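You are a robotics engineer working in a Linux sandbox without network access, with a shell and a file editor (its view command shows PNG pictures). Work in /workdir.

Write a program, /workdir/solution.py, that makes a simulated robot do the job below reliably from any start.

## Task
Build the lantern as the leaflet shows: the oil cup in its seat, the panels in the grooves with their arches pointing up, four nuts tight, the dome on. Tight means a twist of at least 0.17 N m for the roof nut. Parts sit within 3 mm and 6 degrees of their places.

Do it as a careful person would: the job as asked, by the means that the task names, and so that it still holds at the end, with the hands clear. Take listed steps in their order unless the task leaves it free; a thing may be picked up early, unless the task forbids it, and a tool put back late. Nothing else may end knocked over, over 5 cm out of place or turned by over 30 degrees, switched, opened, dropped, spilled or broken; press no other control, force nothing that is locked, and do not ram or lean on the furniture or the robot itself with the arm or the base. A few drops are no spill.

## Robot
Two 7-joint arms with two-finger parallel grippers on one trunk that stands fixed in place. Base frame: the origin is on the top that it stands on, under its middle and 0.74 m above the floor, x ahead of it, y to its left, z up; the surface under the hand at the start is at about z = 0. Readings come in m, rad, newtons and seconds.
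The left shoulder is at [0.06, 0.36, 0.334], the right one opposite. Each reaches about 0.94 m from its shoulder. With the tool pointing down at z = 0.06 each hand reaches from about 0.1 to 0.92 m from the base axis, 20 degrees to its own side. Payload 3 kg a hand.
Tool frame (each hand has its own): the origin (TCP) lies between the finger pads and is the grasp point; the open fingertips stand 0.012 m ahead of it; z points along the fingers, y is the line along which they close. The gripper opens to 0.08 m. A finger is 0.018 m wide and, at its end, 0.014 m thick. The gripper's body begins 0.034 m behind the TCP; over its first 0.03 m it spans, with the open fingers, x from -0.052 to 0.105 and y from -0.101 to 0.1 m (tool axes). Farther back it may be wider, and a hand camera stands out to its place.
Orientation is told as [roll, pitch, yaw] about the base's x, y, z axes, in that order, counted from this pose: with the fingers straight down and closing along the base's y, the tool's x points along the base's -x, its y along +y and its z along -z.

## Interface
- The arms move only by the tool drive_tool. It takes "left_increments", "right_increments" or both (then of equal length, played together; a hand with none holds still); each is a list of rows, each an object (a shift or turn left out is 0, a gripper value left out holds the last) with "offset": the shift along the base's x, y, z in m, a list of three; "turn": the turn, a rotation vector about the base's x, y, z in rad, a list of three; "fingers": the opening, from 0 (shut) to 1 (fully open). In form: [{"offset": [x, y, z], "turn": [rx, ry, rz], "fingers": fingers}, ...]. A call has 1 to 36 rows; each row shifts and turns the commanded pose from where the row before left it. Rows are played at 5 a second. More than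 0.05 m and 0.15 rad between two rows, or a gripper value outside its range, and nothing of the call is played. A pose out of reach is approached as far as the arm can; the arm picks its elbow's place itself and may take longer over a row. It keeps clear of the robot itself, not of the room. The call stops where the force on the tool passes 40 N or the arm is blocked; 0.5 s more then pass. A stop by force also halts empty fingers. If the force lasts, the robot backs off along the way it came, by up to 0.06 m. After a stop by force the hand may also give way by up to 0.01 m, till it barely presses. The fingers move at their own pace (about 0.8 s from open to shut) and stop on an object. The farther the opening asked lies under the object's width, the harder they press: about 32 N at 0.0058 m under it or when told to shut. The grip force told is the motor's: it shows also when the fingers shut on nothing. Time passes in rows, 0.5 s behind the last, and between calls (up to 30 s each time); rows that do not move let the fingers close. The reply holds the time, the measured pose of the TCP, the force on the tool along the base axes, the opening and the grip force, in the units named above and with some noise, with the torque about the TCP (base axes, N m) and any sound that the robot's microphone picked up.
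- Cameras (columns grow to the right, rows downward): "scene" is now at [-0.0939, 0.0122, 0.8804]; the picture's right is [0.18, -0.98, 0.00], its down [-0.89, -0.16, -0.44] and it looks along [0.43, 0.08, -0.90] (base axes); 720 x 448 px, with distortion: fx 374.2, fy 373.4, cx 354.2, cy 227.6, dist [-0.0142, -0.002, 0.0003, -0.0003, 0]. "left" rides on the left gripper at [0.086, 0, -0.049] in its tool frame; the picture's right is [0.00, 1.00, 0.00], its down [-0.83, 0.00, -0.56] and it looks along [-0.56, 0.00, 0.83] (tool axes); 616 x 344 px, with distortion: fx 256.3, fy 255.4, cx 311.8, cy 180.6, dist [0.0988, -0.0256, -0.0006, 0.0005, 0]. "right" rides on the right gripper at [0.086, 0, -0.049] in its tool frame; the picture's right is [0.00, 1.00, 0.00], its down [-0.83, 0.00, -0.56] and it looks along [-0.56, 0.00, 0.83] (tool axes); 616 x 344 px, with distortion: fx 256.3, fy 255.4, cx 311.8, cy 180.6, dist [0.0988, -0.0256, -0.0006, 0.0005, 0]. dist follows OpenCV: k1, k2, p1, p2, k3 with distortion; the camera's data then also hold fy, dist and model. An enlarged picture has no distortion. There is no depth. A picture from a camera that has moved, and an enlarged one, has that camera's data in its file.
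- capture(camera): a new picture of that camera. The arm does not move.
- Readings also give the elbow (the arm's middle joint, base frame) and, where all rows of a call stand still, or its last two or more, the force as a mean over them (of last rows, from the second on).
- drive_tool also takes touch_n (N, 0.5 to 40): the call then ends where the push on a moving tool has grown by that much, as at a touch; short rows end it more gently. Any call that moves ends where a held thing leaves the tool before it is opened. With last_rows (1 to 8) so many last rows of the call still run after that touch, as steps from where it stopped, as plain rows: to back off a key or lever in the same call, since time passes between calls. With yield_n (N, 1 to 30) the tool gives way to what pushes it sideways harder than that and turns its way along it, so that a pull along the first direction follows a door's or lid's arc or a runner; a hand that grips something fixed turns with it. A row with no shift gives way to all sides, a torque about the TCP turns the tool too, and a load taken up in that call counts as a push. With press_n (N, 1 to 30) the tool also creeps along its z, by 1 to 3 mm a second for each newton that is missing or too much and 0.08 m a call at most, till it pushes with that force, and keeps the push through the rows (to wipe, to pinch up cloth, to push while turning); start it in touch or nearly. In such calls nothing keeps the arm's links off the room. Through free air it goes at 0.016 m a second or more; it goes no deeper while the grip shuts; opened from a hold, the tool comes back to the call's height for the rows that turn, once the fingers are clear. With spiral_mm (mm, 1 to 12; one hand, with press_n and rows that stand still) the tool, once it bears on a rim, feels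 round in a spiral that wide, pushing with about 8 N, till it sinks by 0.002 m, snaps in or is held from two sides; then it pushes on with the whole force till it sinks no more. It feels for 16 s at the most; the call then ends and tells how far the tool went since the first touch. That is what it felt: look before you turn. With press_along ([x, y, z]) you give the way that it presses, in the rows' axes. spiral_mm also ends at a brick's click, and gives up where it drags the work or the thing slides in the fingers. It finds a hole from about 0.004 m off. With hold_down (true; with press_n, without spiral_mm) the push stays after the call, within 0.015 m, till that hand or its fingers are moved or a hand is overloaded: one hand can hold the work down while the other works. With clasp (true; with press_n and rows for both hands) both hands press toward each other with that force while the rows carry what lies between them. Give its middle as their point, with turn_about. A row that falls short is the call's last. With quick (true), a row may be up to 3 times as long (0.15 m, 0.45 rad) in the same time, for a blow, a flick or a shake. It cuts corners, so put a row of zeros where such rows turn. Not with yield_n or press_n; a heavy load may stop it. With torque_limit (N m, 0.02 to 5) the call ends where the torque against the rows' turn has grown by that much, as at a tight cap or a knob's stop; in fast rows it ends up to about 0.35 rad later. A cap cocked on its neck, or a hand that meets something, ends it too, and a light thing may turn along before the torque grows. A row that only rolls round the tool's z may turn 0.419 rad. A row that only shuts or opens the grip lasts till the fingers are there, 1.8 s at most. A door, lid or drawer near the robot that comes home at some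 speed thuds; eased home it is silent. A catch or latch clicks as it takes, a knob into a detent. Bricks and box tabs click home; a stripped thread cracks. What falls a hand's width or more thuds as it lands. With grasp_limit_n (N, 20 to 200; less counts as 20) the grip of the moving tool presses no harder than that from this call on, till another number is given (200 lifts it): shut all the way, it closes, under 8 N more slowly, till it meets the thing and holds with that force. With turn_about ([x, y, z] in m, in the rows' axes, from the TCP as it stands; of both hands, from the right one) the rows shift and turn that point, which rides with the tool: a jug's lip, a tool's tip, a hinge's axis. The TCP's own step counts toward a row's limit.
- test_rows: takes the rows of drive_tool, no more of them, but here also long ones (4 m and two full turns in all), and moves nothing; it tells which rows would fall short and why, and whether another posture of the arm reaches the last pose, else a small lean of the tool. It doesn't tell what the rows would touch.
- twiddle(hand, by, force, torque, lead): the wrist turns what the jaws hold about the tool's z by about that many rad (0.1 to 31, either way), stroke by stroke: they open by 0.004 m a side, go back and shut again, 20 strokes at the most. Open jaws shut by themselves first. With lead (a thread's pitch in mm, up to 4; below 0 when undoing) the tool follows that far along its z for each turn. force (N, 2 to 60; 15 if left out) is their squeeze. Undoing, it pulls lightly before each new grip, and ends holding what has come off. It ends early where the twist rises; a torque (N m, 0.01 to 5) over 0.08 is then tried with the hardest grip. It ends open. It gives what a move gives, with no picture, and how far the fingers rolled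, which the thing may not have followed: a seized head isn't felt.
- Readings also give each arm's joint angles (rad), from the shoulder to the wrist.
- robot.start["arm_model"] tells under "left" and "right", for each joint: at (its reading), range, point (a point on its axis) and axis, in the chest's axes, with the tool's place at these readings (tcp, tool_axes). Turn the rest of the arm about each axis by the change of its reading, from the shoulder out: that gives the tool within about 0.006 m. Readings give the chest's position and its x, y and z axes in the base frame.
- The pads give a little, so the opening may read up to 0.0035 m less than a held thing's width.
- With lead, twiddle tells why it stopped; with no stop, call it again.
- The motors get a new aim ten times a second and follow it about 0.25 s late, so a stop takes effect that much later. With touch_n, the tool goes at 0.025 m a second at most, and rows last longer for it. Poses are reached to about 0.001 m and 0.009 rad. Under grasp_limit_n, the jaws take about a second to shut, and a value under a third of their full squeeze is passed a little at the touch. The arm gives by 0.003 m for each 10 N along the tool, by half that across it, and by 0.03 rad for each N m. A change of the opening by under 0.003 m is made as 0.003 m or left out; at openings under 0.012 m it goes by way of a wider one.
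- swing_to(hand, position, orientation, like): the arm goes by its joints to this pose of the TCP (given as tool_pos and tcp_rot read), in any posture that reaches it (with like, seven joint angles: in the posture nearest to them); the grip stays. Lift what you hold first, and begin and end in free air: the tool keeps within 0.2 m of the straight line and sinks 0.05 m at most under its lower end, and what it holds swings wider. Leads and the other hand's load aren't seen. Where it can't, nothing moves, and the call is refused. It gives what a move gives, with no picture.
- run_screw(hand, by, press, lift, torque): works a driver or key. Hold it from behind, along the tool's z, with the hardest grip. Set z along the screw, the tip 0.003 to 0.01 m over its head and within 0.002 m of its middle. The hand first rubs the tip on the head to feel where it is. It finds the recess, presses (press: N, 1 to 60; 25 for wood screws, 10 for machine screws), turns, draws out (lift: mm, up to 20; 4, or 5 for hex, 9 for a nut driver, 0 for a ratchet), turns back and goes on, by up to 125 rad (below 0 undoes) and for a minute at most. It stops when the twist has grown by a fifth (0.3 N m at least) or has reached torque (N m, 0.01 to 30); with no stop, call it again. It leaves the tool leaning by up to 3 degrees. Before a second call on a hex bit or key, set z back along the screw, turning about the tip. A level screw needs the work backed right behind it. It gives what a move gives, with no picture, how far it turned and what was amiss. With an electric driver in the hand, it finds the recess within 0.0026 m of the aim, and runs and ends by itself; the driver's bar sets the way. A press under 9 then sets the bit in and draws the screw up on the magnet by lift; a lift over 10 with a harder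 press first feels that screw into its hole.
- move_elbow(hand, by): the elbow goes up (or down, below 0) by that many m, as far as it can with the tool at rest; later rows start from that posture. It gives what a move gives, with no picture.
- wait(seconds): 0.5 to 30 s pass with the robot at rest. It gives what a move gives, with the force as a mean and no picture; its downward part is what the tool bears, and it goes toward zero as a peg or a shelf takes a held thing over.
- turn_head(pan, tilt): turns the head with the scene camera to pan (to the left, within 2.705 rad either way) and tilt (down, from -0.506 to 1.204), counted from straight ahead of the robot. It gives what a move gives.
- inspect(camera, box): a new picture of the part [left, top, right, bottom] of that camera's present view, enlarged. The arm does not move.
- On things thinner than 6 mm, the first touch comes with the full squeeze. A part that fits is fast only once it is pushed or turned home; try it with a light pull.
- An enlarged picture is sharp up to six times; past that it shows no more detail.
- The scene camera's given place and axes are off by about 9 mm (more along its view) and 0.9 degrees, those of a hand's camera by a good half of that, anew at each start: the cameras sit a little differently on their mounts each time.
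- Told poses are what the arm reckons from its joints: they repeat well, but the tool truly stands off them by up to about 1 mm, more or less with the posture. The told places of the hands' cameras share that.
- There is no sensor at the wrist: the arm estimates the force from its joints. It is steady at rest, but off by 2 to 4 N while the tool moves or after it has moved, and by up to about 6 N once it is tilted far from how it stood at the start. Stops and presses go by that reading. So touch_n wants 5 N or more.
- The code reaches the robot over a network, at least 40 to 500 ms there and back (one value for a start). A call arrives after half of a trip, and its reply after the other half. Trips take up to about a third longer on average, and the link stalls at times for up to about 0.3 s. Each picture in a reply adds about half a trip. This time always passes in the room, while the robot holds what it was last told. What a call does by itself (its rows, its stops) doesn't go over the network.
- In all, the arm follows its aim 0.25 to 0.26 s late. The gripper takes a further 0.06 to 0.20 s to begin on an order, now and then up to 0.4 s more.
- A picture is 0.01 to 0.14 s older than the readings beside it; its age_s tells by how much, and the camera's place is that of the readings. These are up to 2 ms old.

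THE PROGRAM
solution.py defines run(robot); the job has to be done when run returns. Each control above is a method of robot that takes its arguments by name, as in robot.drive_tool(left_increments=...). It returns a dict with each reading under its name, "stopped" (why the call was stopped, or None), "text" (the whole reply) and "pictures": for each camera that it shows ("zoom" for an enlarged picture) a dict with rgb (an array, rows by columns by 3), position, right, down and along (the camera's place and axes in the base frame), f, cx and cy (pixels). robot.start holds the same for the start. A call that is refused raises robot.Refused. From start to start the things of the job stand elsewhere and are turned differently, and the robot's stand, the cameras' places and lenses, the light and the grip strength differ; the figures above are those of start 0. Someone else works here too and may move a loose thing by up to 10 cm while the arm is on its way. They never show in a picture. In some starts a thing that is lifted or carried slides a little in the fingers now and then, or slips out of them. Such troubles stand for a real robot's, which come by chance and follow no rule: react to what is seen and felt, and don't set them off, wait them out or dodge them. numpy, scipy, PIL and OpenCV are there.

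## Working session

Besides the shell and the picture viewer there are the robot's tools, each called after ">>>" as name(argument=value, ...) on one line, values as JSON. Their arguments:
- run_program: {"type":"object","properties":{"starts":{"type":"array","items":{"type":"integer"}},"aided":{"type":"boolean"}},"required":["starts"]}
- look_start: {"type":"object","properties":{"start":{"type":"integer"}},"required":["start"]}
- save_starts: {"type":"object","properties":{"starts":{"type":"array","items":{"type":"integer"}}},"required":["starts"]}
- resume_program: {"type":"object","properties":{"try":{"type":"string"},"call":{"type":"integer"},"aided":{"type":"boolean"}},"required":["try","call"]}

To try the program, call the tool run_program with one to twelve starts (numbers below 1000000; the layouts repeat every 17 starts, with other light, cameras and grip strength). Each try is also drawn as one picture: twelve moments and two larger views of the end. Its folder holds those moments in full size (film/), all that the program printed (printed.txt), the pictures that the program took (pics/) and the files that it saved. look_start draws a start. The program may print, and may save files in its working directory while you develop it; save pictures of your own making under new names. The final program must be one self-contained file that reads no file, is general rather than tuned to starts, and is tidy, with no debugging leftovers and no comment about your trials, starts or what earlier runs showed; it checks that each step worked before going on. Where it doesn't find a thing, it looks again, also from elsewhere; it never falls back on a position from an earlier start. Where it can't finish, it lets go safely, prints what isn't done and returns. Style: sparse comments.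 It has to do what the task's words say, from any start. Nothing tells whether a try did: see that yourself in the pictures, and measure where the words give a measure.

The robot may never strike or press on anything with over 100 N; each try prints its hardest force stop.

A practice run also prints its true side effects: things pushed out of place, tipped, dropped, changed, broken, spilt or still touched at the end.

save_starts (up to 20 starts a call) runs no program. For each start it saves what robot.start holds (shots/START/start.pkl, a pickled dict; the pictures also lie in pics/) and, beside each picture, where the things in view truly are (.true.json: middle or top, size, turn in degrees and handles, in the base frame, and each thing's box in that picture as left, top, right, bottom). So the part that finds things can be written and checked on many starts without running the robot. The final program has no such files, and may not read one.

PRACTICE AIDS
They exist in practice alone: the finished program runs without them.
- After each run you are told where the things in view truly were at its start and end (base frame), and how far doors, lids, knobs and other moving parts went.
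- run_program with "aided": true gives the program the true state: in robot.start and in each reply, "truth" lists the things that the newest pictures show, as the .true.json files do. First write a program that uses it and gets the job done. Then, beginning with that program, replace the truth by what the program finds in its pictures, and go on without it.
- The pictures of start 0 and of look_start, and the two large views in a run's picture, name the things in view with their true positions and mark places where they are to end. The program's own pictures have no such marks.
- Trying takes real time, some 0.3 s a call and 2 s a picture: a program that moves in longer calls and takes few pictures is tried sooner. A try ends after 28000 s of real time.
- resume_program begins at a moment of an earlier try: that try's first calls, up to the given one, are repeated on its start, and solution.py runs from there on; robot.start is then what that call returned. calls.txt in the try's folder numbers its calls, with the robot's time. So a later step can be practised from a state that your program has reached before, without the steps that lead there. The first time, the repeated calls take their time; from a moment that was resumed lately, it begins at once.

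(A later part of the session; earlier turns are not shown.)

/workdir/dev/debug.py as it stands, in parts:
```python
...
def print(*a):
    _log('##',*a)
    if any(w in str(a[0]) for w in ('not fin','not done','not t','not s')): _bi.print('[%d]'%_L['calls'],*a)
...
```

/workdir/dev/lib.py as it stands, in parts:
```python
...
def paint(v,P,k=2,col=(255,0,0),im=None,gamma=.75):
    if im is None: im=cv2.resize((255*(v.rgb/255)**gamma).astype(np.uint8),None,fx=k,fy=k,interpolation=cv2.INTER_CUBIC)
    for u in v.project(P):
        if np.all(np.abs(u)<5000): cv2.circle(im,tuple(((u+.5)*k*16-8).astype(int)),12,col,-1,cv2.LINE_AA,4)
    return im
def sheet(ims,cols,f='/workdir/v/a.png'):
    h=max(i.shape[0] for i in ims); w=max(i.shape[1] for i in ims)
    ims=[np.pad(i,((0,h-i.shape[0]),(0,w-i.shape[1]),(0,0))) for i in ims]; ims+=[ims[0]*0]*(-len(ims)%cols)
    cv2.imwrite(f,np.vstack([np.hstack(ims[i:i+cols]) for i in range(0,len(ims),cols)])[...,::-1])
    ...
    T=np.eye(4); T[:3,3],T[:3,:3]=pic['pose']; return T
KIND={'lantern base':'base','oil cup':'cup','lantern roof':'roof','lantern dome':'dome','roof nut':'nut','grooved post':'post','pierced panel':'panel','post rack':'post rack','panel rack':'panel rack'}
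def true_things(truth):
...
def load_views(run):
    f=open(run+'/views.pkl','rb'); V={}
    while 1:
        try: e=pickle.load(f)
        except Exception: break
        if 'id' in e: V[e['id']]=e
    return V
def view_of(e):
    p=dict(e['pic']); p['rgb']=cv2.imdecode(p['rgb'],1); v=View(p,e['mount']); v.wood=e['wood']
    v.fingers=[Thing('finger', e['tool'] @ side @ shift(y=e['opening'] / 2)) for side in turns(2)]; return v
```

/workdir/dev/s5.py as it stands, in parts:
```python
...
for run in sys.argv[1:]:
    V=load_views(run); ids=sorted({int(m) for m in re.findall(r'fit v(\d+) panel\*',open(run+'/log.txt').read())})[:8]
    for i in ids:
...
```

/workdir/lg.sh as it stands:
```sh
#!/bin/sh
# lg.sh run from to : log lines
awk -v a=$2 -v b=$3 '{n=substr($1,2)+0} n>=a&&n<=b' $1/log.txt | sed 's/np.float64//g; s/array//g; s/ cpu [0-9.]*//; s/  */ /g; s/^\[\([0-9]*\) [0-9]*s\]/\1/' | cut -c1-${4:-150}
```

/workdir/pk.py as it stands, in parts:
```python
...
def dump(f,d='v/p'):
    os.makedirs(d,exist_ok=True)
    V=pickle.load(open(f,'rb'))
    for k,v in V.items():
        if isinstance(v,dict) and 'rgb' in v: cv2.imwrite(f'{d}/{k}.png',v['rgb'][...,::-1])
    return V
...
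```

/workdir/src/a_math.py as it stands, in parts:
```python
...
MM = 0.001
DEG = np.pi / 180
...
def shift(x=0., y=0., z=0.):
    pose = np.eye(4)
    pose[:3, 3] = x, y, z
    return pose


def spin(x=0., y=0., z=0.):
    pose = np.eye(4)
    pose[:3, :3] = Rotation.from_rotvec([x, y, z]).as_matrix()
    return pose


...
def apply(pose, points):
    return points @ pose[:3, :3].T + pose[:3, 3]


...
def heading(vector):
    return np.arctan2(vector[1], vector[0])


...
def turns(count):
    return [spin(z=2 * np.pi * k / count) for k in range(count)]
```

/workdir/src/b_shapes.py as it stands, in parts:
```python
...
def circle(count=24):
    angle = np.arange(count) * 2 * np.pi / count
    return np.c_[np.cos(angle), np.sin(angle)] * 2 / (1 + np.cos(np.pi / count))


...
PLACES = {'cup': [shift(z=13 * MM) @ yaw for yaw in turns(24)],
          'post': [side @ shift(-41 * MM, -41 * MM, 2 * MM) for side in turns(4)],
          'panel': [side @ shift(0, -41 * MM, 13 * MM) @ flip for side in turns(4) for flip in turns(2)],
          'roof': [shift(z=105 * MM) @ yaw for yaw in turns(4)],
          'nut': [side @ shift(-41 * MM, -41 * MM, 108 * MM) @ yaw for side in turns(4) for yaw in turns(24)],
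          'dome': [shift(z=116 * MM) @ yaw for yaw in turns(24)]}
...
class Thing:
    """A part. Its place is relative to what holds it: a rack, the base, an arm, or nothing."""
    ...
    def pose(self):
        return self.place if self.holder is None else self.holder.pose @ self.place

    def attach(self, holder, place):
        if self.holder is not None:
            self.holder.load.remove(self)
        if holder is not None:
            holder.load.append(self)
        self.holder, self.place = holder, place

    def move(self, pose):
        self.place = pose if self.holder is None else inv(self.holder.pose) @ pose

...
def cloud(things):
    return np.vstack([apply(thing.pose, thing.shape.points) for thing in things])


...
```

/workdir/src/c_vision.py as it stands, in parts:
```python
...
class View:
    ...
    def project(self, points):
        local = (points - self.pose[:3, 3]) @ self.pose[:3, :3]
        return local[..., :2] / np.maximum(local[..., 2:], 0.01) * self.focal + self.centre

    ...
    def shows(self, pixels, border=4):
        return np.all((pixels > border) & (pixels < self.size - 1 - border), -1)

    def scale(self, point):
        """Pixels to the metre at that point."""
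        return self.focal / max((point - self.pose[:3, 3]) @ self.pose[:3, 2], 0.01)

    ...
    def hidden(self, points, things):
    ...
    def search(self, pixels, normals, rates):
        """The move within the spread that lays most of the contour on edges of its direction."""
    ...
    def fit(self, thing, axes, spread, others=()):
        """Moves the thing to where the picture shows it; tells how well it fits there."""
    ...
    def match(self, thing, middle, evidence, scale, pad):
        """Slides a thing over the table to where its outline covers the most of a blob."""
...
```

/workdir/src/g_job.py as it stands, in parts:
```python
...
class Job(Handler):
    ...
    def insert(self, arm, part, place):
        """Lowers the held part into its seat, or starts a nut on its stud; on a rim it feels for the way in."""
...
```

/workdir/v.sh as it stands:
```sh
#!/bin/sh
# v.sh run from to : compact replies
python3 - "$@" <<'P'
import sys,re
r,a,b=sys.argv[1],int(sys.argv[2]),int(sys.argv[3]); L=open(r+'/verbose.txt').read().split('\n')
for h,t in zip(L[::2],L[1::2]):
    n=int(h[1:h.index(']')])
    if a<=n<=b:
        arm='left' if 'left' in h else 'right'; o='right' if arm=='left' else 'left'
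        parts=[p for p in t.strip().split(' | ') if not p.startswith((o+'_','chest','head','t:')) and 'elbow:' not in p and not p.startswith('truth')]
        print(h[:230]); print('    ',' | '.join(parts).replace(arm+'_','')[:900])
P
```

View /workdir/v/a.png

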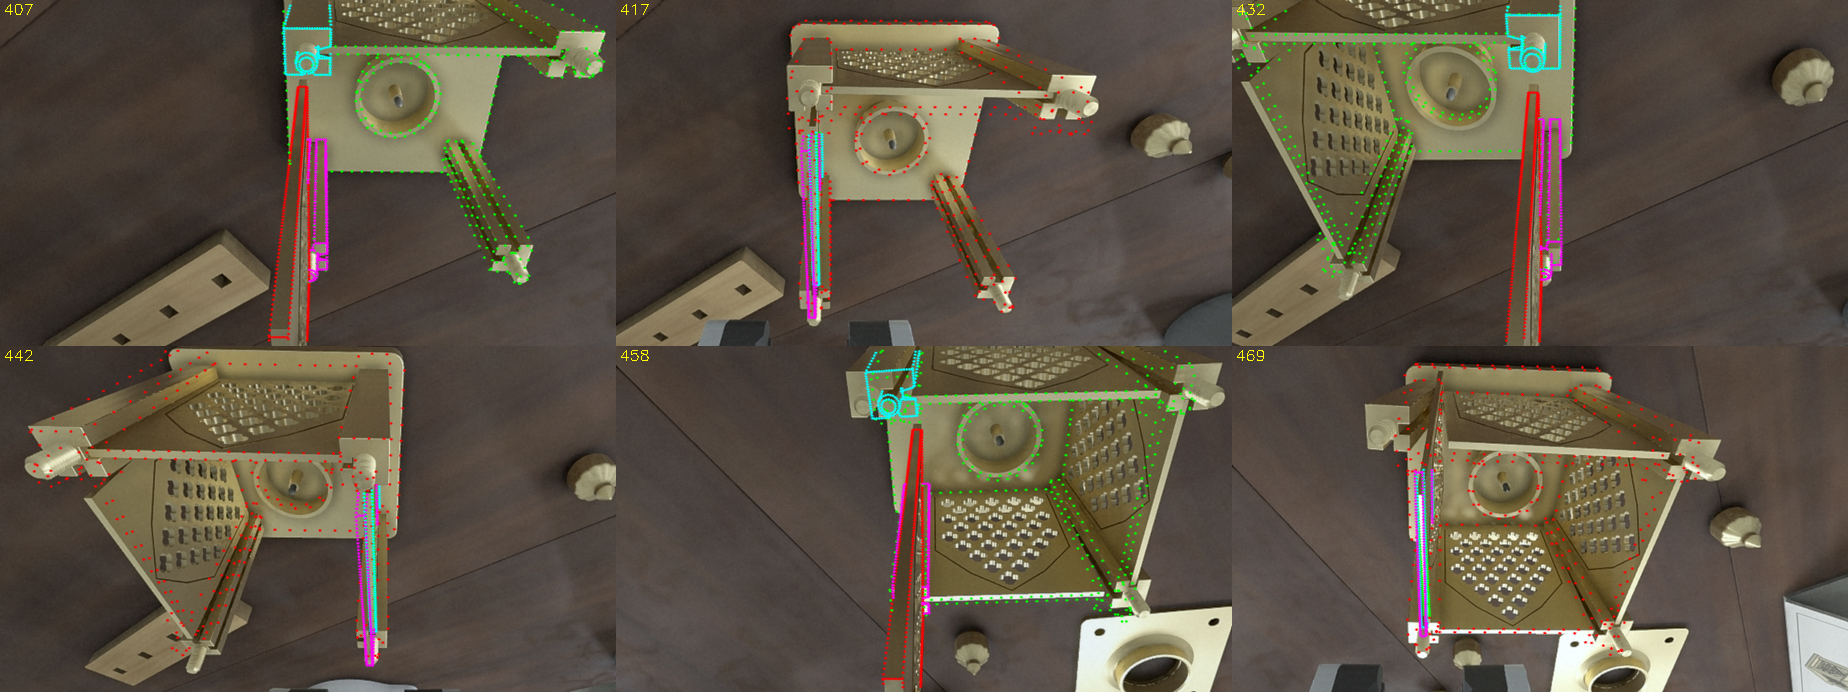

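```bash
cd /workdir; cat > dev/tr.py <<'E'
# truth of lantern parts in the base's frame: tr.py run ids...
exec(open('/workdir/dev/lib.py').read())
V=load_views(sys.argv[1])
for i in map(int,sys.argv[2:]):
    T=V[i]['truth']; b=[u for u in T if u['name']=='lantern base']
    if b: B=shift(*b[0]['centre'][:2])@spin(z=b[0]['yaw']*DEG)
    print(i,'tool',(apply(inv(B),V[i]['tool'][:3,3])/MM).round(0),'x',(inv(B)@V[i]['tool'])[:3,0].round(2))
    for u in T:
        c=apply(inv(B),np.array(u['centre']))/MM
        if norm(c[:2])<90 and u['name']!='lantern base': print('    %-6s'%KIND[u['name']],c.round(1),'yaw %.0f'%((u['yaw']-heading(B[:3,0])/DEG+180)%360-180),'tilt',u['tilt'])
E
python3 dev/tr.py runs/039_start64 407 417 432; python3 - <<'E'
exec(open('/workdir/dev/lib.py').read())
V=load_views('/workdir/runs/039_start64'); v=view_of(V[417]); im=paint(v,np.zeros((0,3)),k=5); sheet([im[:900,700:2500]],1)
E
```

```text
407 tool [  1.  41. 201.] x [ 1.   -0.    0.01]
    cup    [ 0.8  0.5 26. ] yaw 138 tilt 0
    post   [-41.4 -41.2  60. ] yaw 0 tilt 0
    post   [-41.2  41.4  60. ] yaw -90 tilt 0
    post   [ 42.1 -40.9  60. ] yaw 89 tilt 0
    panel  [  2.3  41.6 163. ] yaw -180 tilt 0
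    post   [41.4 41.2 60. ] yaw -180 tilt 0
    panel  [42.2  0.4 59. ] yaw -90 tilt 0
417 tool [  2.  40. 172.] x [ 1.   -0.01  0.01]
    cup    [ 0.8  0.5 26. ] yaw 138 tilt 0
    post   [-41.4 -41.2  60. ] yaw 0 tilt 0
    post   [-44.8  41.6  60. ] yaw -90 tilt 5
    post   [ 44.3 -40.7  60. ] yaw 89 tilt 3
    panel  [ 2.  40.2 64. ] yaw -180 tilt 0
    post   [45.6 40.3 60. ] yaw -180 tilt 5
    panel  [44.9 -0.2 58. ] yaw -91 tilt 4
432 tool [  5. -41. 200.] x [ 0.98 -0.02 -0.2 ]
    cup    [ 0.8  0.5 26. ] yaw 138 tilt 0
    post   [-41.4 -41.2  60. ] yaw 0 tilt 0
    post   [-44.8  41.6  60. ] yaw -90 tilt 5
    panel  [  6.6 -40.7 163. ] yaw 179 tilt 0
    post   [ 44.3 -40.7  60. ] yaw 89 tilt 3
    panel  [ 2.  40.2 64. ] yaw -180 tilt 0
    post   [45.6 40.3 60. ] yaw -180 tilt 5
    panel  [44.9 -0.2 58. ] yaw -91 tilt 4
```

View /workdir/v/a.png

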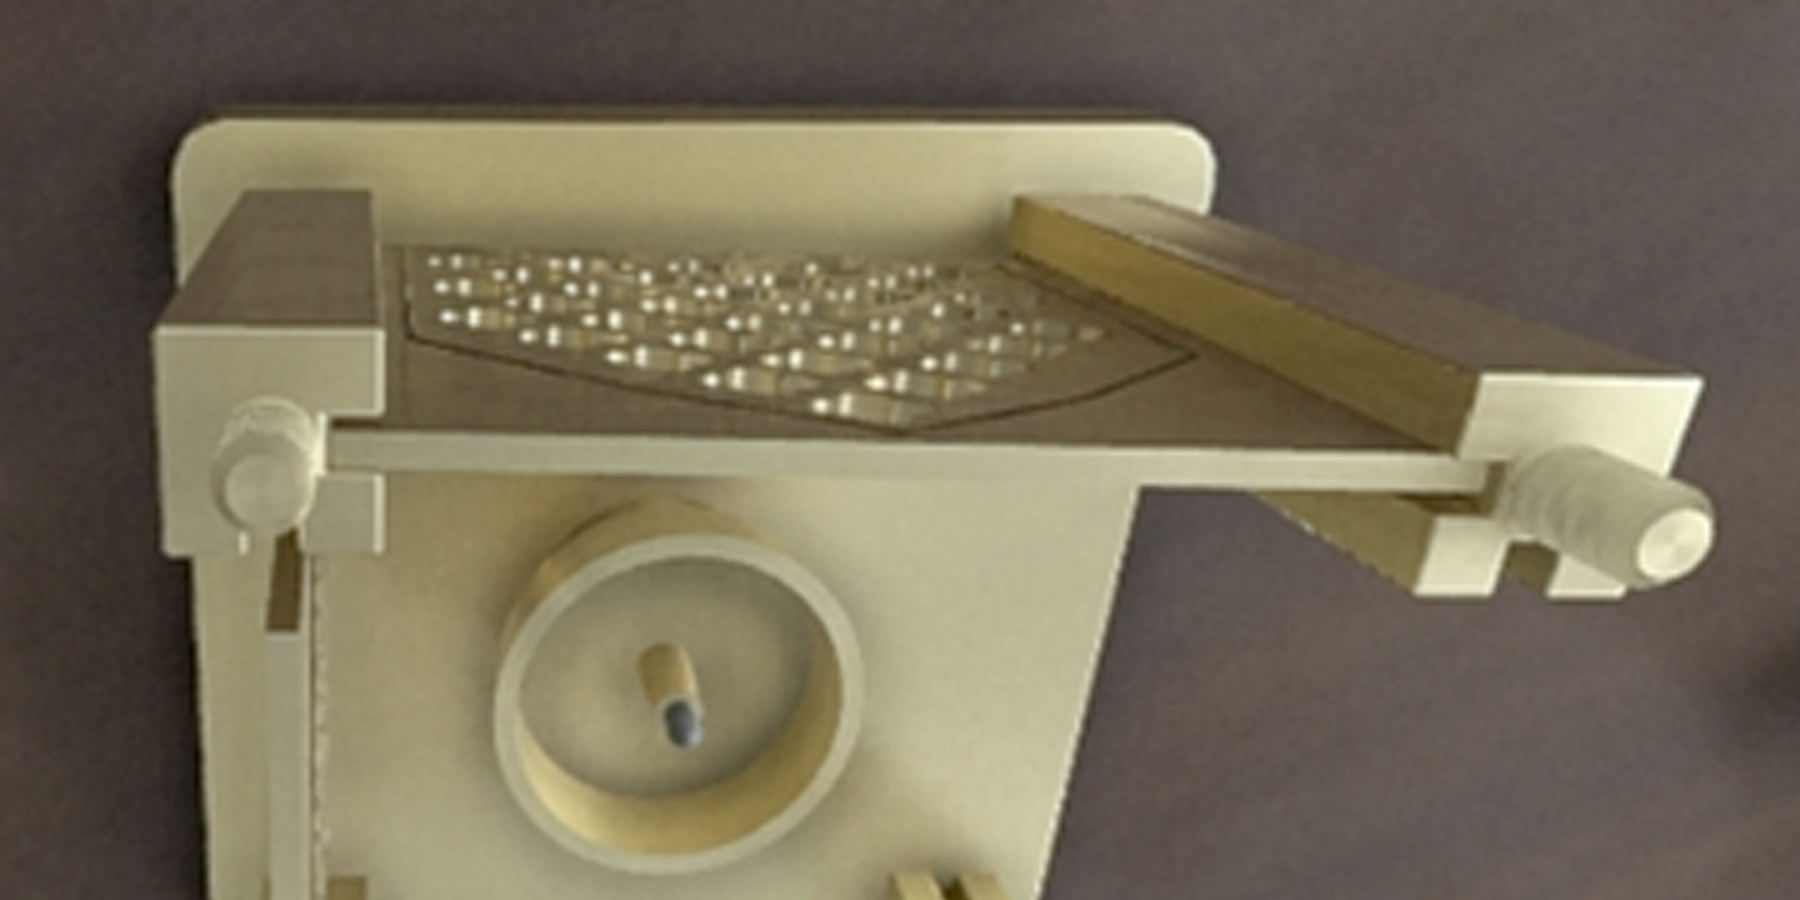

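```bash
cd /workdir; cat > dev/lean.py <<'E'
import os; os.environ['OMP_NUM_THREADS']='1'
exec(open('/workdir/dev/lib.py').read()); import re
for run in sys.argv[1:]:
    if not os.path.exists(run+'/views.pkl'): continue
    V=load_views(run); out=[]; last=None; B=None; offs=[]
    marks=[(int(m[1]),m[2]) for l in open(run+'/log.txt') for m in [re.match(r'\[(\d+) \d+s\] ## (\w+) left',l)] if m]
    for i,e in V.items():
        T=e['truth']; b=[u for u in T if u['name']=='lantern base']
        if b: B=shift(*b[0]['centre'][:2])@spin(z=b[0]['yaw']*DEG)
        if B is None: continue
        tl=sorted(u['tilt'] for u in T if u['name']=='grooved post' and abs(u['centre'][2]-.06)<.002 and norm(apply(inv(B),np.array(u['centre']))[:2])<.07 and u['tilt']>=2)
        if tl and tl!=last: out.append('%d(%s):%s'%(i,([k for n,k in marks if n<=i] or [''])[-1],tl))
        if tl: last=tl
    print(run,' '.join(out)[:200])
E
python3 dev/lean.py runs/025_* runs/03[1-79]_*
```

```text
runs/025_start0 
runs/025_start1 
runs/025_start14 
runs/025_start3 
runs/025_start4 
runs/025_start6 
runs/025_start7 
runs/025_start8 
runs/031_start10 
runs/031_start11 
runs/031_start12 
runs/031_start13 
runs/031_start15 
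runs/031_start16 
runs/031_start2 
runs/032_start1 
runs/032_start3 
runs/032_start4 
runs/032_start5 
runs/033_start14 
runs/033_start2 
runs/033_start9 
runs/034_start0 
runs/034_start1 
runs/034_start14 
runs/034_start15 
runs/034_start6 726(panel):[4, 5, 5] 729(panel):[4] 739(panel):[4, 5, 5] 752(panel):[3, 5, 5] 755(panel):[3] 766(panel):[3, 5, 5] 935(roof):[3, 4, 5] 1026(roof):[3, 4] 1029(roof):[3] 1031(roof):[3, 4] 1033(roof):[3] 
runs/034_start8 
runs/035_start6 
runs/036_start15 
runs/037_start52 
runs/037_start53 
runs/037_start54 
runs/037_start55 
runs/037_start57 
runs/037_start59 
runs/039_start60 
runs/039_start61 
runs/039_start62 
runs/039_start63 
runs/039_start64 417(panel):[3, 5, 5] 442(panel):[4, 5, 5] 469(panel):[2, 3, 4, 8] 497(roof):[3, 4, 9] 507(roof):[3, 5, 10] 523(roof):[3, 4] 535(roof):[2, 5]
runs/039_start65 
runs/039_start66 
runs/039_start67 
```

```bash
cd /workdir; ./lg.sh runs/034_start6 712 726 | cut -c1-130 | tail -9; ./v.sh runs/034_start6 719 723 | cut -c1-330; python3 dev/tr.py runs/034_start6 716 726 2>&1 | tail -18; ./lg.sh runs/039_start64 407 417 | grep base; cat > dev/off.py <<'E'
import os; os.environ['OMP_NUM_THREADS']='1'
exec(open('/workdir/dev/lib.py').read()); import re
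R=[]
for run in sys.argv[1:]:
    if not os.path.exists(run+'/views.pkl'): continue
    V=load_views(run); B=None; L=open(run+'/log.txt').read().split('\n'); lastv=None
    vb=open(run+'/verbose.txt').read().split('\n'); pos={}
    for h,t in zip(vb[::2],vb[1::2]):
        pos[int(h[1:h.index(']')])]=t
    for l in L:
        m=re.search(r'fit v(\d+) panel\*',l)
        if m: lastv=int(m[1])
        m=re.match(r'\[(\d+) \d+s\] ## panel left \[([^\]]*)\]',l)
        if m and lastv:
            e=V[lastv]; T=e['truth']; b=[u for u in T if u['name']=='lantern base']; p=[u for u in T if u['name']=='pierced panel' and u['centre'][2]>.12]
            if not b or not p: continue
            B=shift(*b[0]['centre'][:2])@spin(z=b[0]['yaw']*DEG)
            tp=np.array(eval(re.search(e['arm']+r'_tool_pos: (\[[^\]]*\])',pos[int(m[1])])[1]))
            c=apply(inv(B),np.array(p[0]['centre'])+tp-e['tool'][:3,3])/MM; k=np.argmin(abs(c[:2]))
            R.append((abs(c[k]),abs(c[1-k])-41,c[2]-58.5,run[5:]+':'+m[1]))
A=np.array([r[:3] for r in R]); print(len(A),'along pct',np.percentile(A[:,0],[50,80,90,95,100]),'across',np.percentile(abs(A[:,1]),[50,80,90,95,100]))
for r in sorted(R)[::-1][:12]: print(np.round(r[:3],1),r[3])
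E
python3 dev/off.py runs/025_* runs/03[1-479]_*
```

```text
716 fit v716 post 0.65 mv [-0.1 -0. 0. ] [-0. 0.1 0. ] err [ 1.7 1.4 -0.5] -0.2 tilt 0.4/0
716 fit v716 post 0.59 mv [-0. -0.1 0. ] [-0. 0.1 1.2] err [ 2. 2.4 -0.5] 90.0 tilt 0.5/0
722 ## panel left [-0. -0.5 4.9] [ 0.9 -0.9 -1.3]
722 release left panel base 
726 fit v726 base 0.52 mv [-0.3 -0.9 0. ] [0. 0. 0.1] err [1.7 1.9 0. ] 0.3 tilt 0.0/0
726 fit v726 panel 0.84 mv [ 0.1 -0.1 4. ] [0. 0. 0.] err [ 0.9 -0.6 -0.5] 0.2 tilt 0.0/1
726 fit v726 panel 0.96 mv [ 0. -0. -0.] [ 0.1 0.2 -0.6] err [ 1. -0.6 -4.5] -0.4 tilt 0.2/1
726 choose ('panel', 1.69, 'left', ([ 0.27, -0.87, -0.97, 2.86, -0.82, 1.05, 1.11]), 'pinch 0 tilt 0')
726 approach panel 
[719] drive_tool {'left_increments': '1 rows sum [ 0.15  0.33 -3.16] [ 0.16 -0.3   0.01] []'} 
     tool_pos: [0.4348, 0.3481, 0.1896] | tcp_rot: [-0.005, -0.208, -2.152] | contact_force: [-0.7, -0.6, -0.1] | wrist_torque: [0.12, -0.08, 0.09] | opening: 0.0018 | grasp_force: 42.3 | joint angles: [-0.024, -0.209, 0.002, 2.698, 0.237, 0.791, -2.353] | left joints allow a turn about the tool's z of: [1.396, -4.538]
[720] drive_tool {'left_increments': '5 rows sum [ 0.25 -0.57 -9.66] [ 0.22 -0.2  -0.01] []', 'touch_n': 6} 
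     tool_pos: [0.4353, 0.3475, 0.1802] | tcp_rot: [-0.002, -0.199, -2.154] | contact_force: [-0.2, -0.4, 0.5] | wrist_torque: [-0.01, -0.12, 0.1] | opening: 0.0018 | grasp_force: 42.1 | joint angles: [-0.019, -0.187, 0.003, 2.707, 0.243, 0.75, -2.356] | left joints allow a turn about the tool's z of: [1.396, -4.538]
[721] drive_tool {'left_increments': '16 rows sum [ -0.25   0.03 -78.26] [-0.12  0.22  0.07] []', 'touch_n': 8} 
     tool_pos: [0.435, 0.3472, 0.1028] | tcp_rot: [-0.002, -0.201, -2.154] | contact_force: [0.8, -0.4, 3.5] | wrist_torque: [-0.01, 0.25, -0.07] | opening: 0.0018 | grasp_force: 42.1 | joint angles: [0.003, 0.045, 0.009, 2.717, 0.346, 0.515, -2.456] | left joints allow a turn about the tool's z of: [1.047, -4.538]
[722] drive_tool {'left_increments': '6 rows sum [  0.05   0.33 -10.86] [-0.02  0.16  0.07] []', 'touch_n': 6} 
     tool_pos: [0.435, 0.347, 0.1008] | tcp_rot: [-0.002, -0.201, -2.154] | contact_force: [0.9, -0.9, -1.3] | wrist_torque: [0.05, -0.03, -0.02] | opening: 0.0018 | grasp_force: 41.7 | joint angles: [0.003, 0.051, 0.009, 2.719, 0.349, 0.506, -2.459] | left joints allow a turn about the tool's z of: [1.222, -4.538] | stopped in 
[723] drive_tool {'left_increments': '1 rows sum [0 0 0] [0. 0. 0.] [np.float64(0.25)]'} 
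     tool_pos: [0.435, 0.347, 0.1009] | tcp_rot: [-0.002, -0.199, -2.154] | contact_force: [1.0, 0.1, 0.0] | mean force: [0.79, -0.18, -0.15] | wrist_torque: [0.07, 0.0, -0.03] | opening: 0.0199 | grasp_force: 0.1 | joint angles: [0.003, 0.051, 0.009, 2.719, 0.349, 0.506, -2.459] | left joints allow a turn about the tool's z of:
716 tool [ 41.  -5. 200.] x [-0.01 -0.98 -0.2 ]
    cup    [ 0.5 -0.8 26. ] yaw 134 tilt 0
    post   [ 41.1 -41.3  60. ] yaw 91 tilt 0
    post   [-40.7 -41.9  60. ] yaw 0 tilt 0
    panel  [ 39.9  -2.7 163. ] yaw 90 tilt 1
    post   [40.4 40.6 60. ] yaw 90 tilt 0
    panel  [-0.1 40.5 59. ] yaw 0 tilt 0
    post   [-41.4  39.9  60. ] yaw -90 tilt 0
    panel  [-42.2  -1.2  59. ] yaw 90 tilt 0
726 tool [ 41.  -5. 172.] x [ 0.   -0.98 -0.2 ]
    cup    [ 0.5 -0.8 26. ] yaw 134 tilt 0
    post   [ 40.8 -46.3  60. ] yaw 90 tilt 5
    post   [-40.7 -41.9  60. ] yaw 0 tilt 0
    panel  [40.7 -2.2 63. ] yaw 90 tilt 1
    post   [41.3 44.7 60. ] yaw 90 tilt 5
    panel  [-0.  44.1 58. ] yaw 0 tilt 5
    post   [-41.4  43.5  60. ] yaw -90 tilt 4
    panel  [-42.2  -1.2  59. ] yaw 90 tilt 0
407 fit v407 base 0.76 mv [-0. 0.1 -0. ] [ 0. 0. -0.] err [ 0.3 -1.5 0. ] -0.1 tilt 0.0/0
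413 release left panel base 
417 fit v417 base 0.56 mv [ 0.2 -0.2 0. ] [ 0. 0. -0.1] err [ 0.5 -1.7 0. ] -0.2 tilt 0.0/0
203 along pct [1.28 3.33 4.68 6.19 8.22] across [1.13 3.26 3.67 4.02 7.32]
[ 8.2  2.7 91.7] 034_start1:469
[ 7.4  3.7 92.1] 034_start1:872
[ 7.3  3.  91.5] 034_start1:408
[ 7.1  2.5 92.2] 034_start1:750
[ 6.9  3.2 92. ] 034_start1:347
[ 6.6  2.6 90.8] 034_start1:509
[ 6.6  2.8 92.8] 034_start1:933
[ 6.6  3.5 93.2] 034_start1:811
[ 6.6  2.4 91.1] 034_start1:527
[ 6.4  4.  92.8] 034_start1:732
[6.3 0.1 1.5] 039_start64:438
[ 5.7  2.3 90.9] 034_start1:451
```

```bash
cd /workdir; cat > dev/p1.py <<'E'
import os,re; os.environ['OMP_NUM_THREADS']=os.environ['OPENBLAS_NUM_THREADS']='1'
exec(open('/workdir/dev/lib.py').read())
def build(e):
    known=[Thing(k,p) for k,p,h in e['state']]
    for t in known: t.load=[]
    base=[t for t in known if t.kind=='base']
    if not base: return None,None
    base=base[0]
    for t,(k,p,h) in zip(known,e['state']):
        if h=='base': t.attach(base,inv(base.pose)@p)
    return base,known
def one(run):
    V=load_views(run); out=[]
    ids=sorted({int(m[1]) for l in open(run+'/log.txt') for m in [re.search(r'fit v(\d+) base',l)] if m})
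    for i in ids:
        e=V[i]; base,known=build(e)
        if base is None: continue
        posts=[t for t in base.load if t.kind=='post']
        if len(posts)<4 or any(t.kind=='roof' for t in base.load): continue
        held=[k for k,p,h in e['state'] if h in('left','right')]
        v=view_of(e); v.fit(base,shift(*cloud([base]).mean(0)),[.006,.006,0,0,0,.07],known)
        for t in posts:
            T=[u for u in e['truth'] if u['name']=='grooved post' and norm(np.array(u['centre'])-apply(t.pose,np.array([0,0,.0575])))<.012]
            if not T: continue
            seat=base.pose@min([p@s for p in PLACES['post'] for s in turns(4)],key=lambda p:norm(p-t.place)); b=t.pose
            top=apply(seat,np.array([[0,0,.115]])+np.insert(.012*circle(8),2,0,1))
            vis=np.mean(v.shows(v.project(top))&~v.hidden(top,[o for o in known if o is not t]))
            t.move(seat); s0=v.fit(t,seat,[.001,.001,0,.015,.015,.1],known)
            t.move(seat); s1=v.fit(t,seat,[.001,.001,0,.1,.1,.05],known); lean=np.arccos(min(1,t.pose[2,2]))/DEG
            t.move(b); out.append((run[5:]+':%d'%i,''.join(held),vis,s0,s1,lean,T[0]['tilt'],v.scale(top[0])*MM))
    return out
if __name__=='__main__':
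    import multiprocessing as mp
    with mp.Pool(2) as p: R=sum(p.map(one,sys.argv[1:],1),[])
    pickle.dump(R,open('/tmp/p1.pkl','wb'))
E
time python3 dev/p1.py runs/034_start6 runs/039_* runs/037_*; python3 - <<'E'
import pickle,numpy as np
R=pickle.load(open('/tmp/p1.pkl','rb'))
neg=[r for r in R if r[6]<2]; pos=[r for r in R if r[6]>=3]
print(len(neg),len(pos))
f=lambda r:'%s %s vis %.1f s0 %.2f s1 %.2f lean %.1f true %d sc %.1f'%r
print('worst negatives'); 
for r in sorted([r for r in neg if r[5]>2],key=lambda r:r[3]-r[4])[:10]: print(' ',f(r))
print('positives')
for r in [r for r in pos if r[2]>.5][:40]: print(' ',f(r))
E
```

```text
1413 518
worst negatives
  039_start64:573  vis 0.0 s0 0.13 s1 0.32 lean 5.5 true 0 sc 2.0
  039_start64:442  vis 1.0 s0 0.58 s1 0.73 lean 3.2 true 0 sc 2.5
  039_start64:575  vis 1.0 s0 0.17 s1 0.29 lean 4.9 true 0 sc 2.6
  039_start64:431 panel vis 0.6 s0 0.71 s1 0.80 lean 3.0 true 0 sc 1.7
  039_start64:578  vis 0.0 s0 0.40 s1 0.48 lean 2.5 true 0 sc 2.4
  039_start64:575  vis 1.0 s0 0.16 s1 0.23 lean 4.0 true 0 sc 2.6
  039_start64:592  vis 1.0 s0 0.24 s1 0.31 lean 5.9 true 0 sc 1.5
  039_start64:594  vis 1.0 s0 0.12 s1 0.19 lean 6.3 true 0 sc 1.5
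  037_start57:395 roof vis 0.0 s0 0.37 s1 0.42 lean 6.3 true 0 sc 1.6
  039_start64:571  vis 0.1 s0 0.02 s1 0.07 lean 7.6 true 0 sc 2.3
positives
  034_start6:726  vis 1.0 s0 0.54 s1 0.74 lean 4.9 true 5 sc 3.2
  034_start6:726  vis 1.0 s0 0.58 s1 0.65 lean 3.7 true 5 sc 2.2
  034_start6:726  vis 1.0 s0 0.70 s1 0.88 lean 2.8 true 4 sc 2.3
  034_start6:739 panel vis 1.0 s0 0.42 s1 0.74 lean 4.5 true 5 sc 1.8
  034_start6:739 panel vis 1.0 s0 0.43 s1 0.65 lean 4.5 true 5 sc 1.7
  034_start6:739 panel vis 1.0 s0 0.55 s1 0.75 lean 3.4 true 4 sc 1.4
  034_start6:741 panel vis 0.9 s0 0.45 s1 0.75 lean 4.5 true 5 sc 2.2
  034_start6:741 panel vis 1.0 s0 0.43 s1 0.65 lean 4.4 true 5 sc 2.0
  034_start6:741 panel vis 1.0 s0 0.51 s1 0.77 lean 3.4 true 4 sc 1.6
  034_start6:742 panel vis 0.9 s0 0.36 s1 0.74 lean 4.3 true 5 sc 3.5
  034_start6:742 panel vis 0.6 s0 0.31 s1 0.29 lean 5.6 true 5 sc 3.4
  034_start6:742 panel vis 1.0 s0 0.44 s1 0.75 lean 3.2 true 4 sc 2.6
  034_start6:752  vis 1.0 s0 0.38 s1 0.78 lean 4.7 true 5 sc 3.5
  034_start6:752  vis 1.0 s0 0.32 s1 0.64 lean 4.8 true 5 sc 3.3
  034_start6:752  vis 1.0 s0 0.52 s1 0.74 lean 2.6 true 3 sc 2.5
  034_start6:766 roof vis 0.6 s0 0.56 s1 0.77 lean 4.2 true 5 sc 2.1
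  034_start6:766 roof vis 0.6 s0 0.38 s1 0.62 lean 4.7 true 5 sc 2.1
  034_start6:888 roof vis 0.6 s0 0.41 s1 0.33 lean 7.5 true 5 sc 2.1
  034_start6:949 roof vis 0.6 s0 0.68 s1 0.74 lean 1.7 true 5 sc 2.0
  034_start6:949 roof vis 0.6 s0 0.39 s1 0.36 lean 3.4 true 4 sc 2.1
  034_start6:1046 roof vis 0.6 s0 0.39 s1 0.74 lean 4.4 true 5 sc 2.3
  034_start6:1107 roof vis 0.6 s0 0.41 s1 0.74 lean 4.4 true 5 sc 2.2
  034_start6:1168 roof vis 0.9 s0 0.42 s1 0.75 lean 4.2 true 5 sc 2.2
  034_start6:1229 roof vis 0.9 s0 0.43 s1 0.75 lean 4.1 true 5 sc 2.2
  034_start6:1327 roof vis 1.0 s0 0.57 s1 0.60 lean 1.7 true 4 sc 2.3
  034_start6:1327 roof vis 1.0 s0 0.63 s1 0.66 lean 0.8 true 3 sc 2.2
  034_start6:1348 roof vis 0.6 s0 0.46 s1 0.46 lean 0.4 true 4 sc 3.6
  034_start6:1348 roof vis 0.6 s0 0.60 s1 0.65 lean 1.6 true 3 sc 3.1
  034_start6:1365 roof vis 0.6 s0 0.48 s1 0.47 lean 0.4 true 4 sc 3.6
  034_start6:1365 roof vis 0.6 s0 0.64 s1 0.65 lean 1.6 true 3 sc 3.1
  034_start6:1366 roof vis 0.6 s0 0.46 s1 0.46 lean 0.6 true 4 sc 3.7
  034_start6:1366 roof vis 0.6 s0 0.64 s1 0.66 lean 1.5 true 3 sc 3.2
  034_start6:1388 roof vis 1.0 s0 0.57 s1 0.60 lean 2.0 true 4 sc 2.3
  034_start6:1388 roof vis 1.0 s0 0.63 s1 0.68 lean 1.0 true 3 sc 2.1
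  034_start6:1409 roof vis 0.6 s0 0.67 s1 0.69 lean 1.7 true 3 sc 3.1
  034_start6:1426 roof vis 0.6 s0 0.48 s1 0.48 lean 0.2 true 4 sc 3.6
  034_start6:1426 roof vis 0.6 s0 0.65 s1 0.71 lean 1.7 true 3 sc 3.1
  034_start6:1427 roof vis 0.6 s0 0.47 s1 0.47 lean 0.5 true 4 sc 3.6
  034_start6:1427 roof vis 0.6 s0 0.61 s1 0.64 lean 1.5 true 3 sc 3.2
  034_start6:1449 roof vis 1.0 s0 0.60 s1 0.60 lean 0.5 true 4 sc 2.3
real	1m59.978s
user	3m49.332s
sys	0m1.711s
```

```bash
cd /workdir; cat > dev/p2.py <<'E'
exec(open('/workdir/dev/p1.py').read().split('def one')[0])
def one(run):
    V=load_views(run); out=[]
    ids=sorted({int(m[1]) for l in open(run+'/log.txt') for m in [re.search(r'fit v(\d+) base',l)] if m})
    for i in ids:
        e=V[i]; base,known=build(e)
        if base is None or any(t.kind=='roof' for t in base.load) or any(h in('left','right') for k,p,h in e['state']): continue
        if len([t for t in base.load if t.kind=='post'])<4: continue
        v=view_of(e); sb=v.fit(base,shift(*cloud([base]).mean(0)),[.006,.006,0,0,0,.07],known)
        if sb<.4: continue
        for place in PLACES['panel'][::2]:
            seat=base.pose@place; have=[t for t in base.load if t.kind=='panel' and norm((t.place-place)[:2,3])<.02]
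            t=have[0] if have else Thing('panel',seat); b=t.pose
            c=apply(seat,np.array([0,0,.0455])); T=[u for u in e['truth'] if u['name']=='pierced panel' and norm(u['centre']-c)<.03]
            lab='absent' if not have else 'unk' if not T else 'good' if norm(T[0]['centre']-c)<.004 and T[0]['tilt']<2 else 'bad'
            t.move(seat); s=v.fit(t,seat,[.002,.001,0,.02,.005,.02],known); t.move(b)
            side=abs(apply(inv(seat),v.pose[:3,3])[1]); out.append((run[5:]+':%d'%i,lab,s,side,v.pose[2,3]))
    return out
import multiprocessing as mp
with mp.Pool(2) as p: R=sum(p.map(one,sys.argv[1:],1),[])
for lab in('good','absent','bad'):
    for edge in(0,1):
        A=np.array([r[2] for r in R if r[1]==lab and (r[3]<.02)==edge])
        if len(A): print(lab,'edge-on' if edge else 'oblique',len(A),np.percentile(A,[0,5,25,50,75,95,100]))
print([(r[0],r[1],round(r[2],2)) for r in R if r[0].startswith('039_start64') and int(r[0].split(':')[1])>460])
E
time python3 dev/p2.py runs/034_start6 runs/039_* runs/037_* runs/034_start1
```

```text
good oblique 110 [0.   0.51 0.85 0.88 0.93 0.96 0.97]
good edge-on 63 [0.   0.79 0.86 0.89 0.93 0.98 0.99]
absent oblique 172 [0.   0.05 0.1  0.15 0.2  0.47 0.89]
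absent edge-on 22 [0.   0.   0.12 0.55 0.71 0.8  0.83]
bad oblique 24 [0.   0.   0.25 0.34 0.45 0.91 0.92]
bad edge-on 4 [0.75 0.76 0.8  0.84 0.88 0.93 0.94]
[('039_start64:469', 'bad', 0.52), ('039_start64:469', 'bad', 0.92), ('039_start64:469', 'bad', 0.75), ('039_start64:469', 'good', 0.8), ('039_start64:573', 'good', 0.0), ('039_start64:573', 'bad', 0.0), ('039_start64:573', 'bad', 0.0), ('039_start64:573', 'good', 0.45), ('039_start64:578', 'good', 0.24), ('039_start64:578', 'bad', 0.18), ('039_start64:578', 'bad', 0.37), ('039_start64:578', 'good', 0.05)]
real	0m17.121s
user	0m28.653s
sys	0m1.243s
```

```bash
cd /workdir; ls; wc -l src/*; cat mk.sh resume.sh sum.sh
```

```text
__pycache__
dev
held.py
lg.sh
mk.sh
mont.py
pics
pk.py
resume.sh
runs
shots
show.py
slips.py
solution.py
src
src_old1
src_old2
src_old3
src_old4
src_old5
start0
sum.sh
v
v.sh
    69 src/a_math.py
   211 src/b_shapes.py
   393 src/c_vision.py
   302 src/d_arm.py
   157 src/e_cell.py
   367 src/f_job.py
   438 src/g_job.py
  1937 total
#!/bin/sh
cd /workdir; if [ "$1" = final ]; then cat src/*.py > solution.py; else cat src/*.py dev/debug.py $1 > solution.py; fi; python3 -m py_compile solution.py
#!/bin/sh
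# resume.sh runs/X call [body.py] : solution that goes on from a saved state
cd /workdir
python3 - "$@" > /tmp/res.py <<'P'
import sys
L=[l for l in open(sys.argv[1]+'/states.txt') if l.split()[0]==sys.argv[2]]
print('\n_STATE='+L[0].split(' ',1)[1])
print('def _body(job):\n    job.build()')
if len(sys.argv)>3: print(open(sys.argv[3]).read())
print('''def _run(robot):
    job=_load(robot,_STATE,%s)
    try: _body(job)
    except Trouble as t: print('not finished:',t)'''%sys.argv[2])
P
./mk.sh /tmp/res.py
#!/bin/sh
# sum.sh runs... : what was unusual
for r in "$@"; do echo "== $r"; python3 - $r <<'Q'
import sys,re
out=[];tw=0;last=None
for l in open(sys.argv[1]+'/log.txt'):
    m=re.match(r'\[(\d+) \d+s\] (.*)',l)
    if not m: continue
    n,t=m[1],m[2].replace('## ','')
    if t.startswith('twiddle'):
        tw+=1
        if 'None' not in t: out.append('T%d'%tw+('' if 'twist' in t else t)); tw=0
    elif ' left [' in t:
        k=t.split()[0]; z=float(t.split('[')[1].split(']')[0].split()[2])
        if (k=='nut' and not 5<z<7) or (k!='nut' and abs(z)>1.5): out.append('%s:%s %.1f'%(n,k,z))
    elif ' felt [' in t: out.append('felt %s'%t.split('[')[1].split(']')[0].split()[2])
    elif t.startswith('site cost '): out.append(t[:14])
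    elif t.startswith(('FAULT','seek','drag','lay_down','rake','fetch','return_to','clear_round','trouble','HEARD','REFUSED','END')) or (t.startswith('STOP') and 'twist' not in t and 'left the tool' not in t and 'it sank' not in t) or ('##' in l and 'not ' in t):
        t=t.replace('; the commanded pose is now the measured one','').replace('trouble: ','!')[:(16 if t.startswith('REF') else 90)]
        if t!=last: out.append(n+':'+t.strip())
        last=t
    elif t.startswith('approach'): last=None
print(' | '.join(out))
Q
done
```

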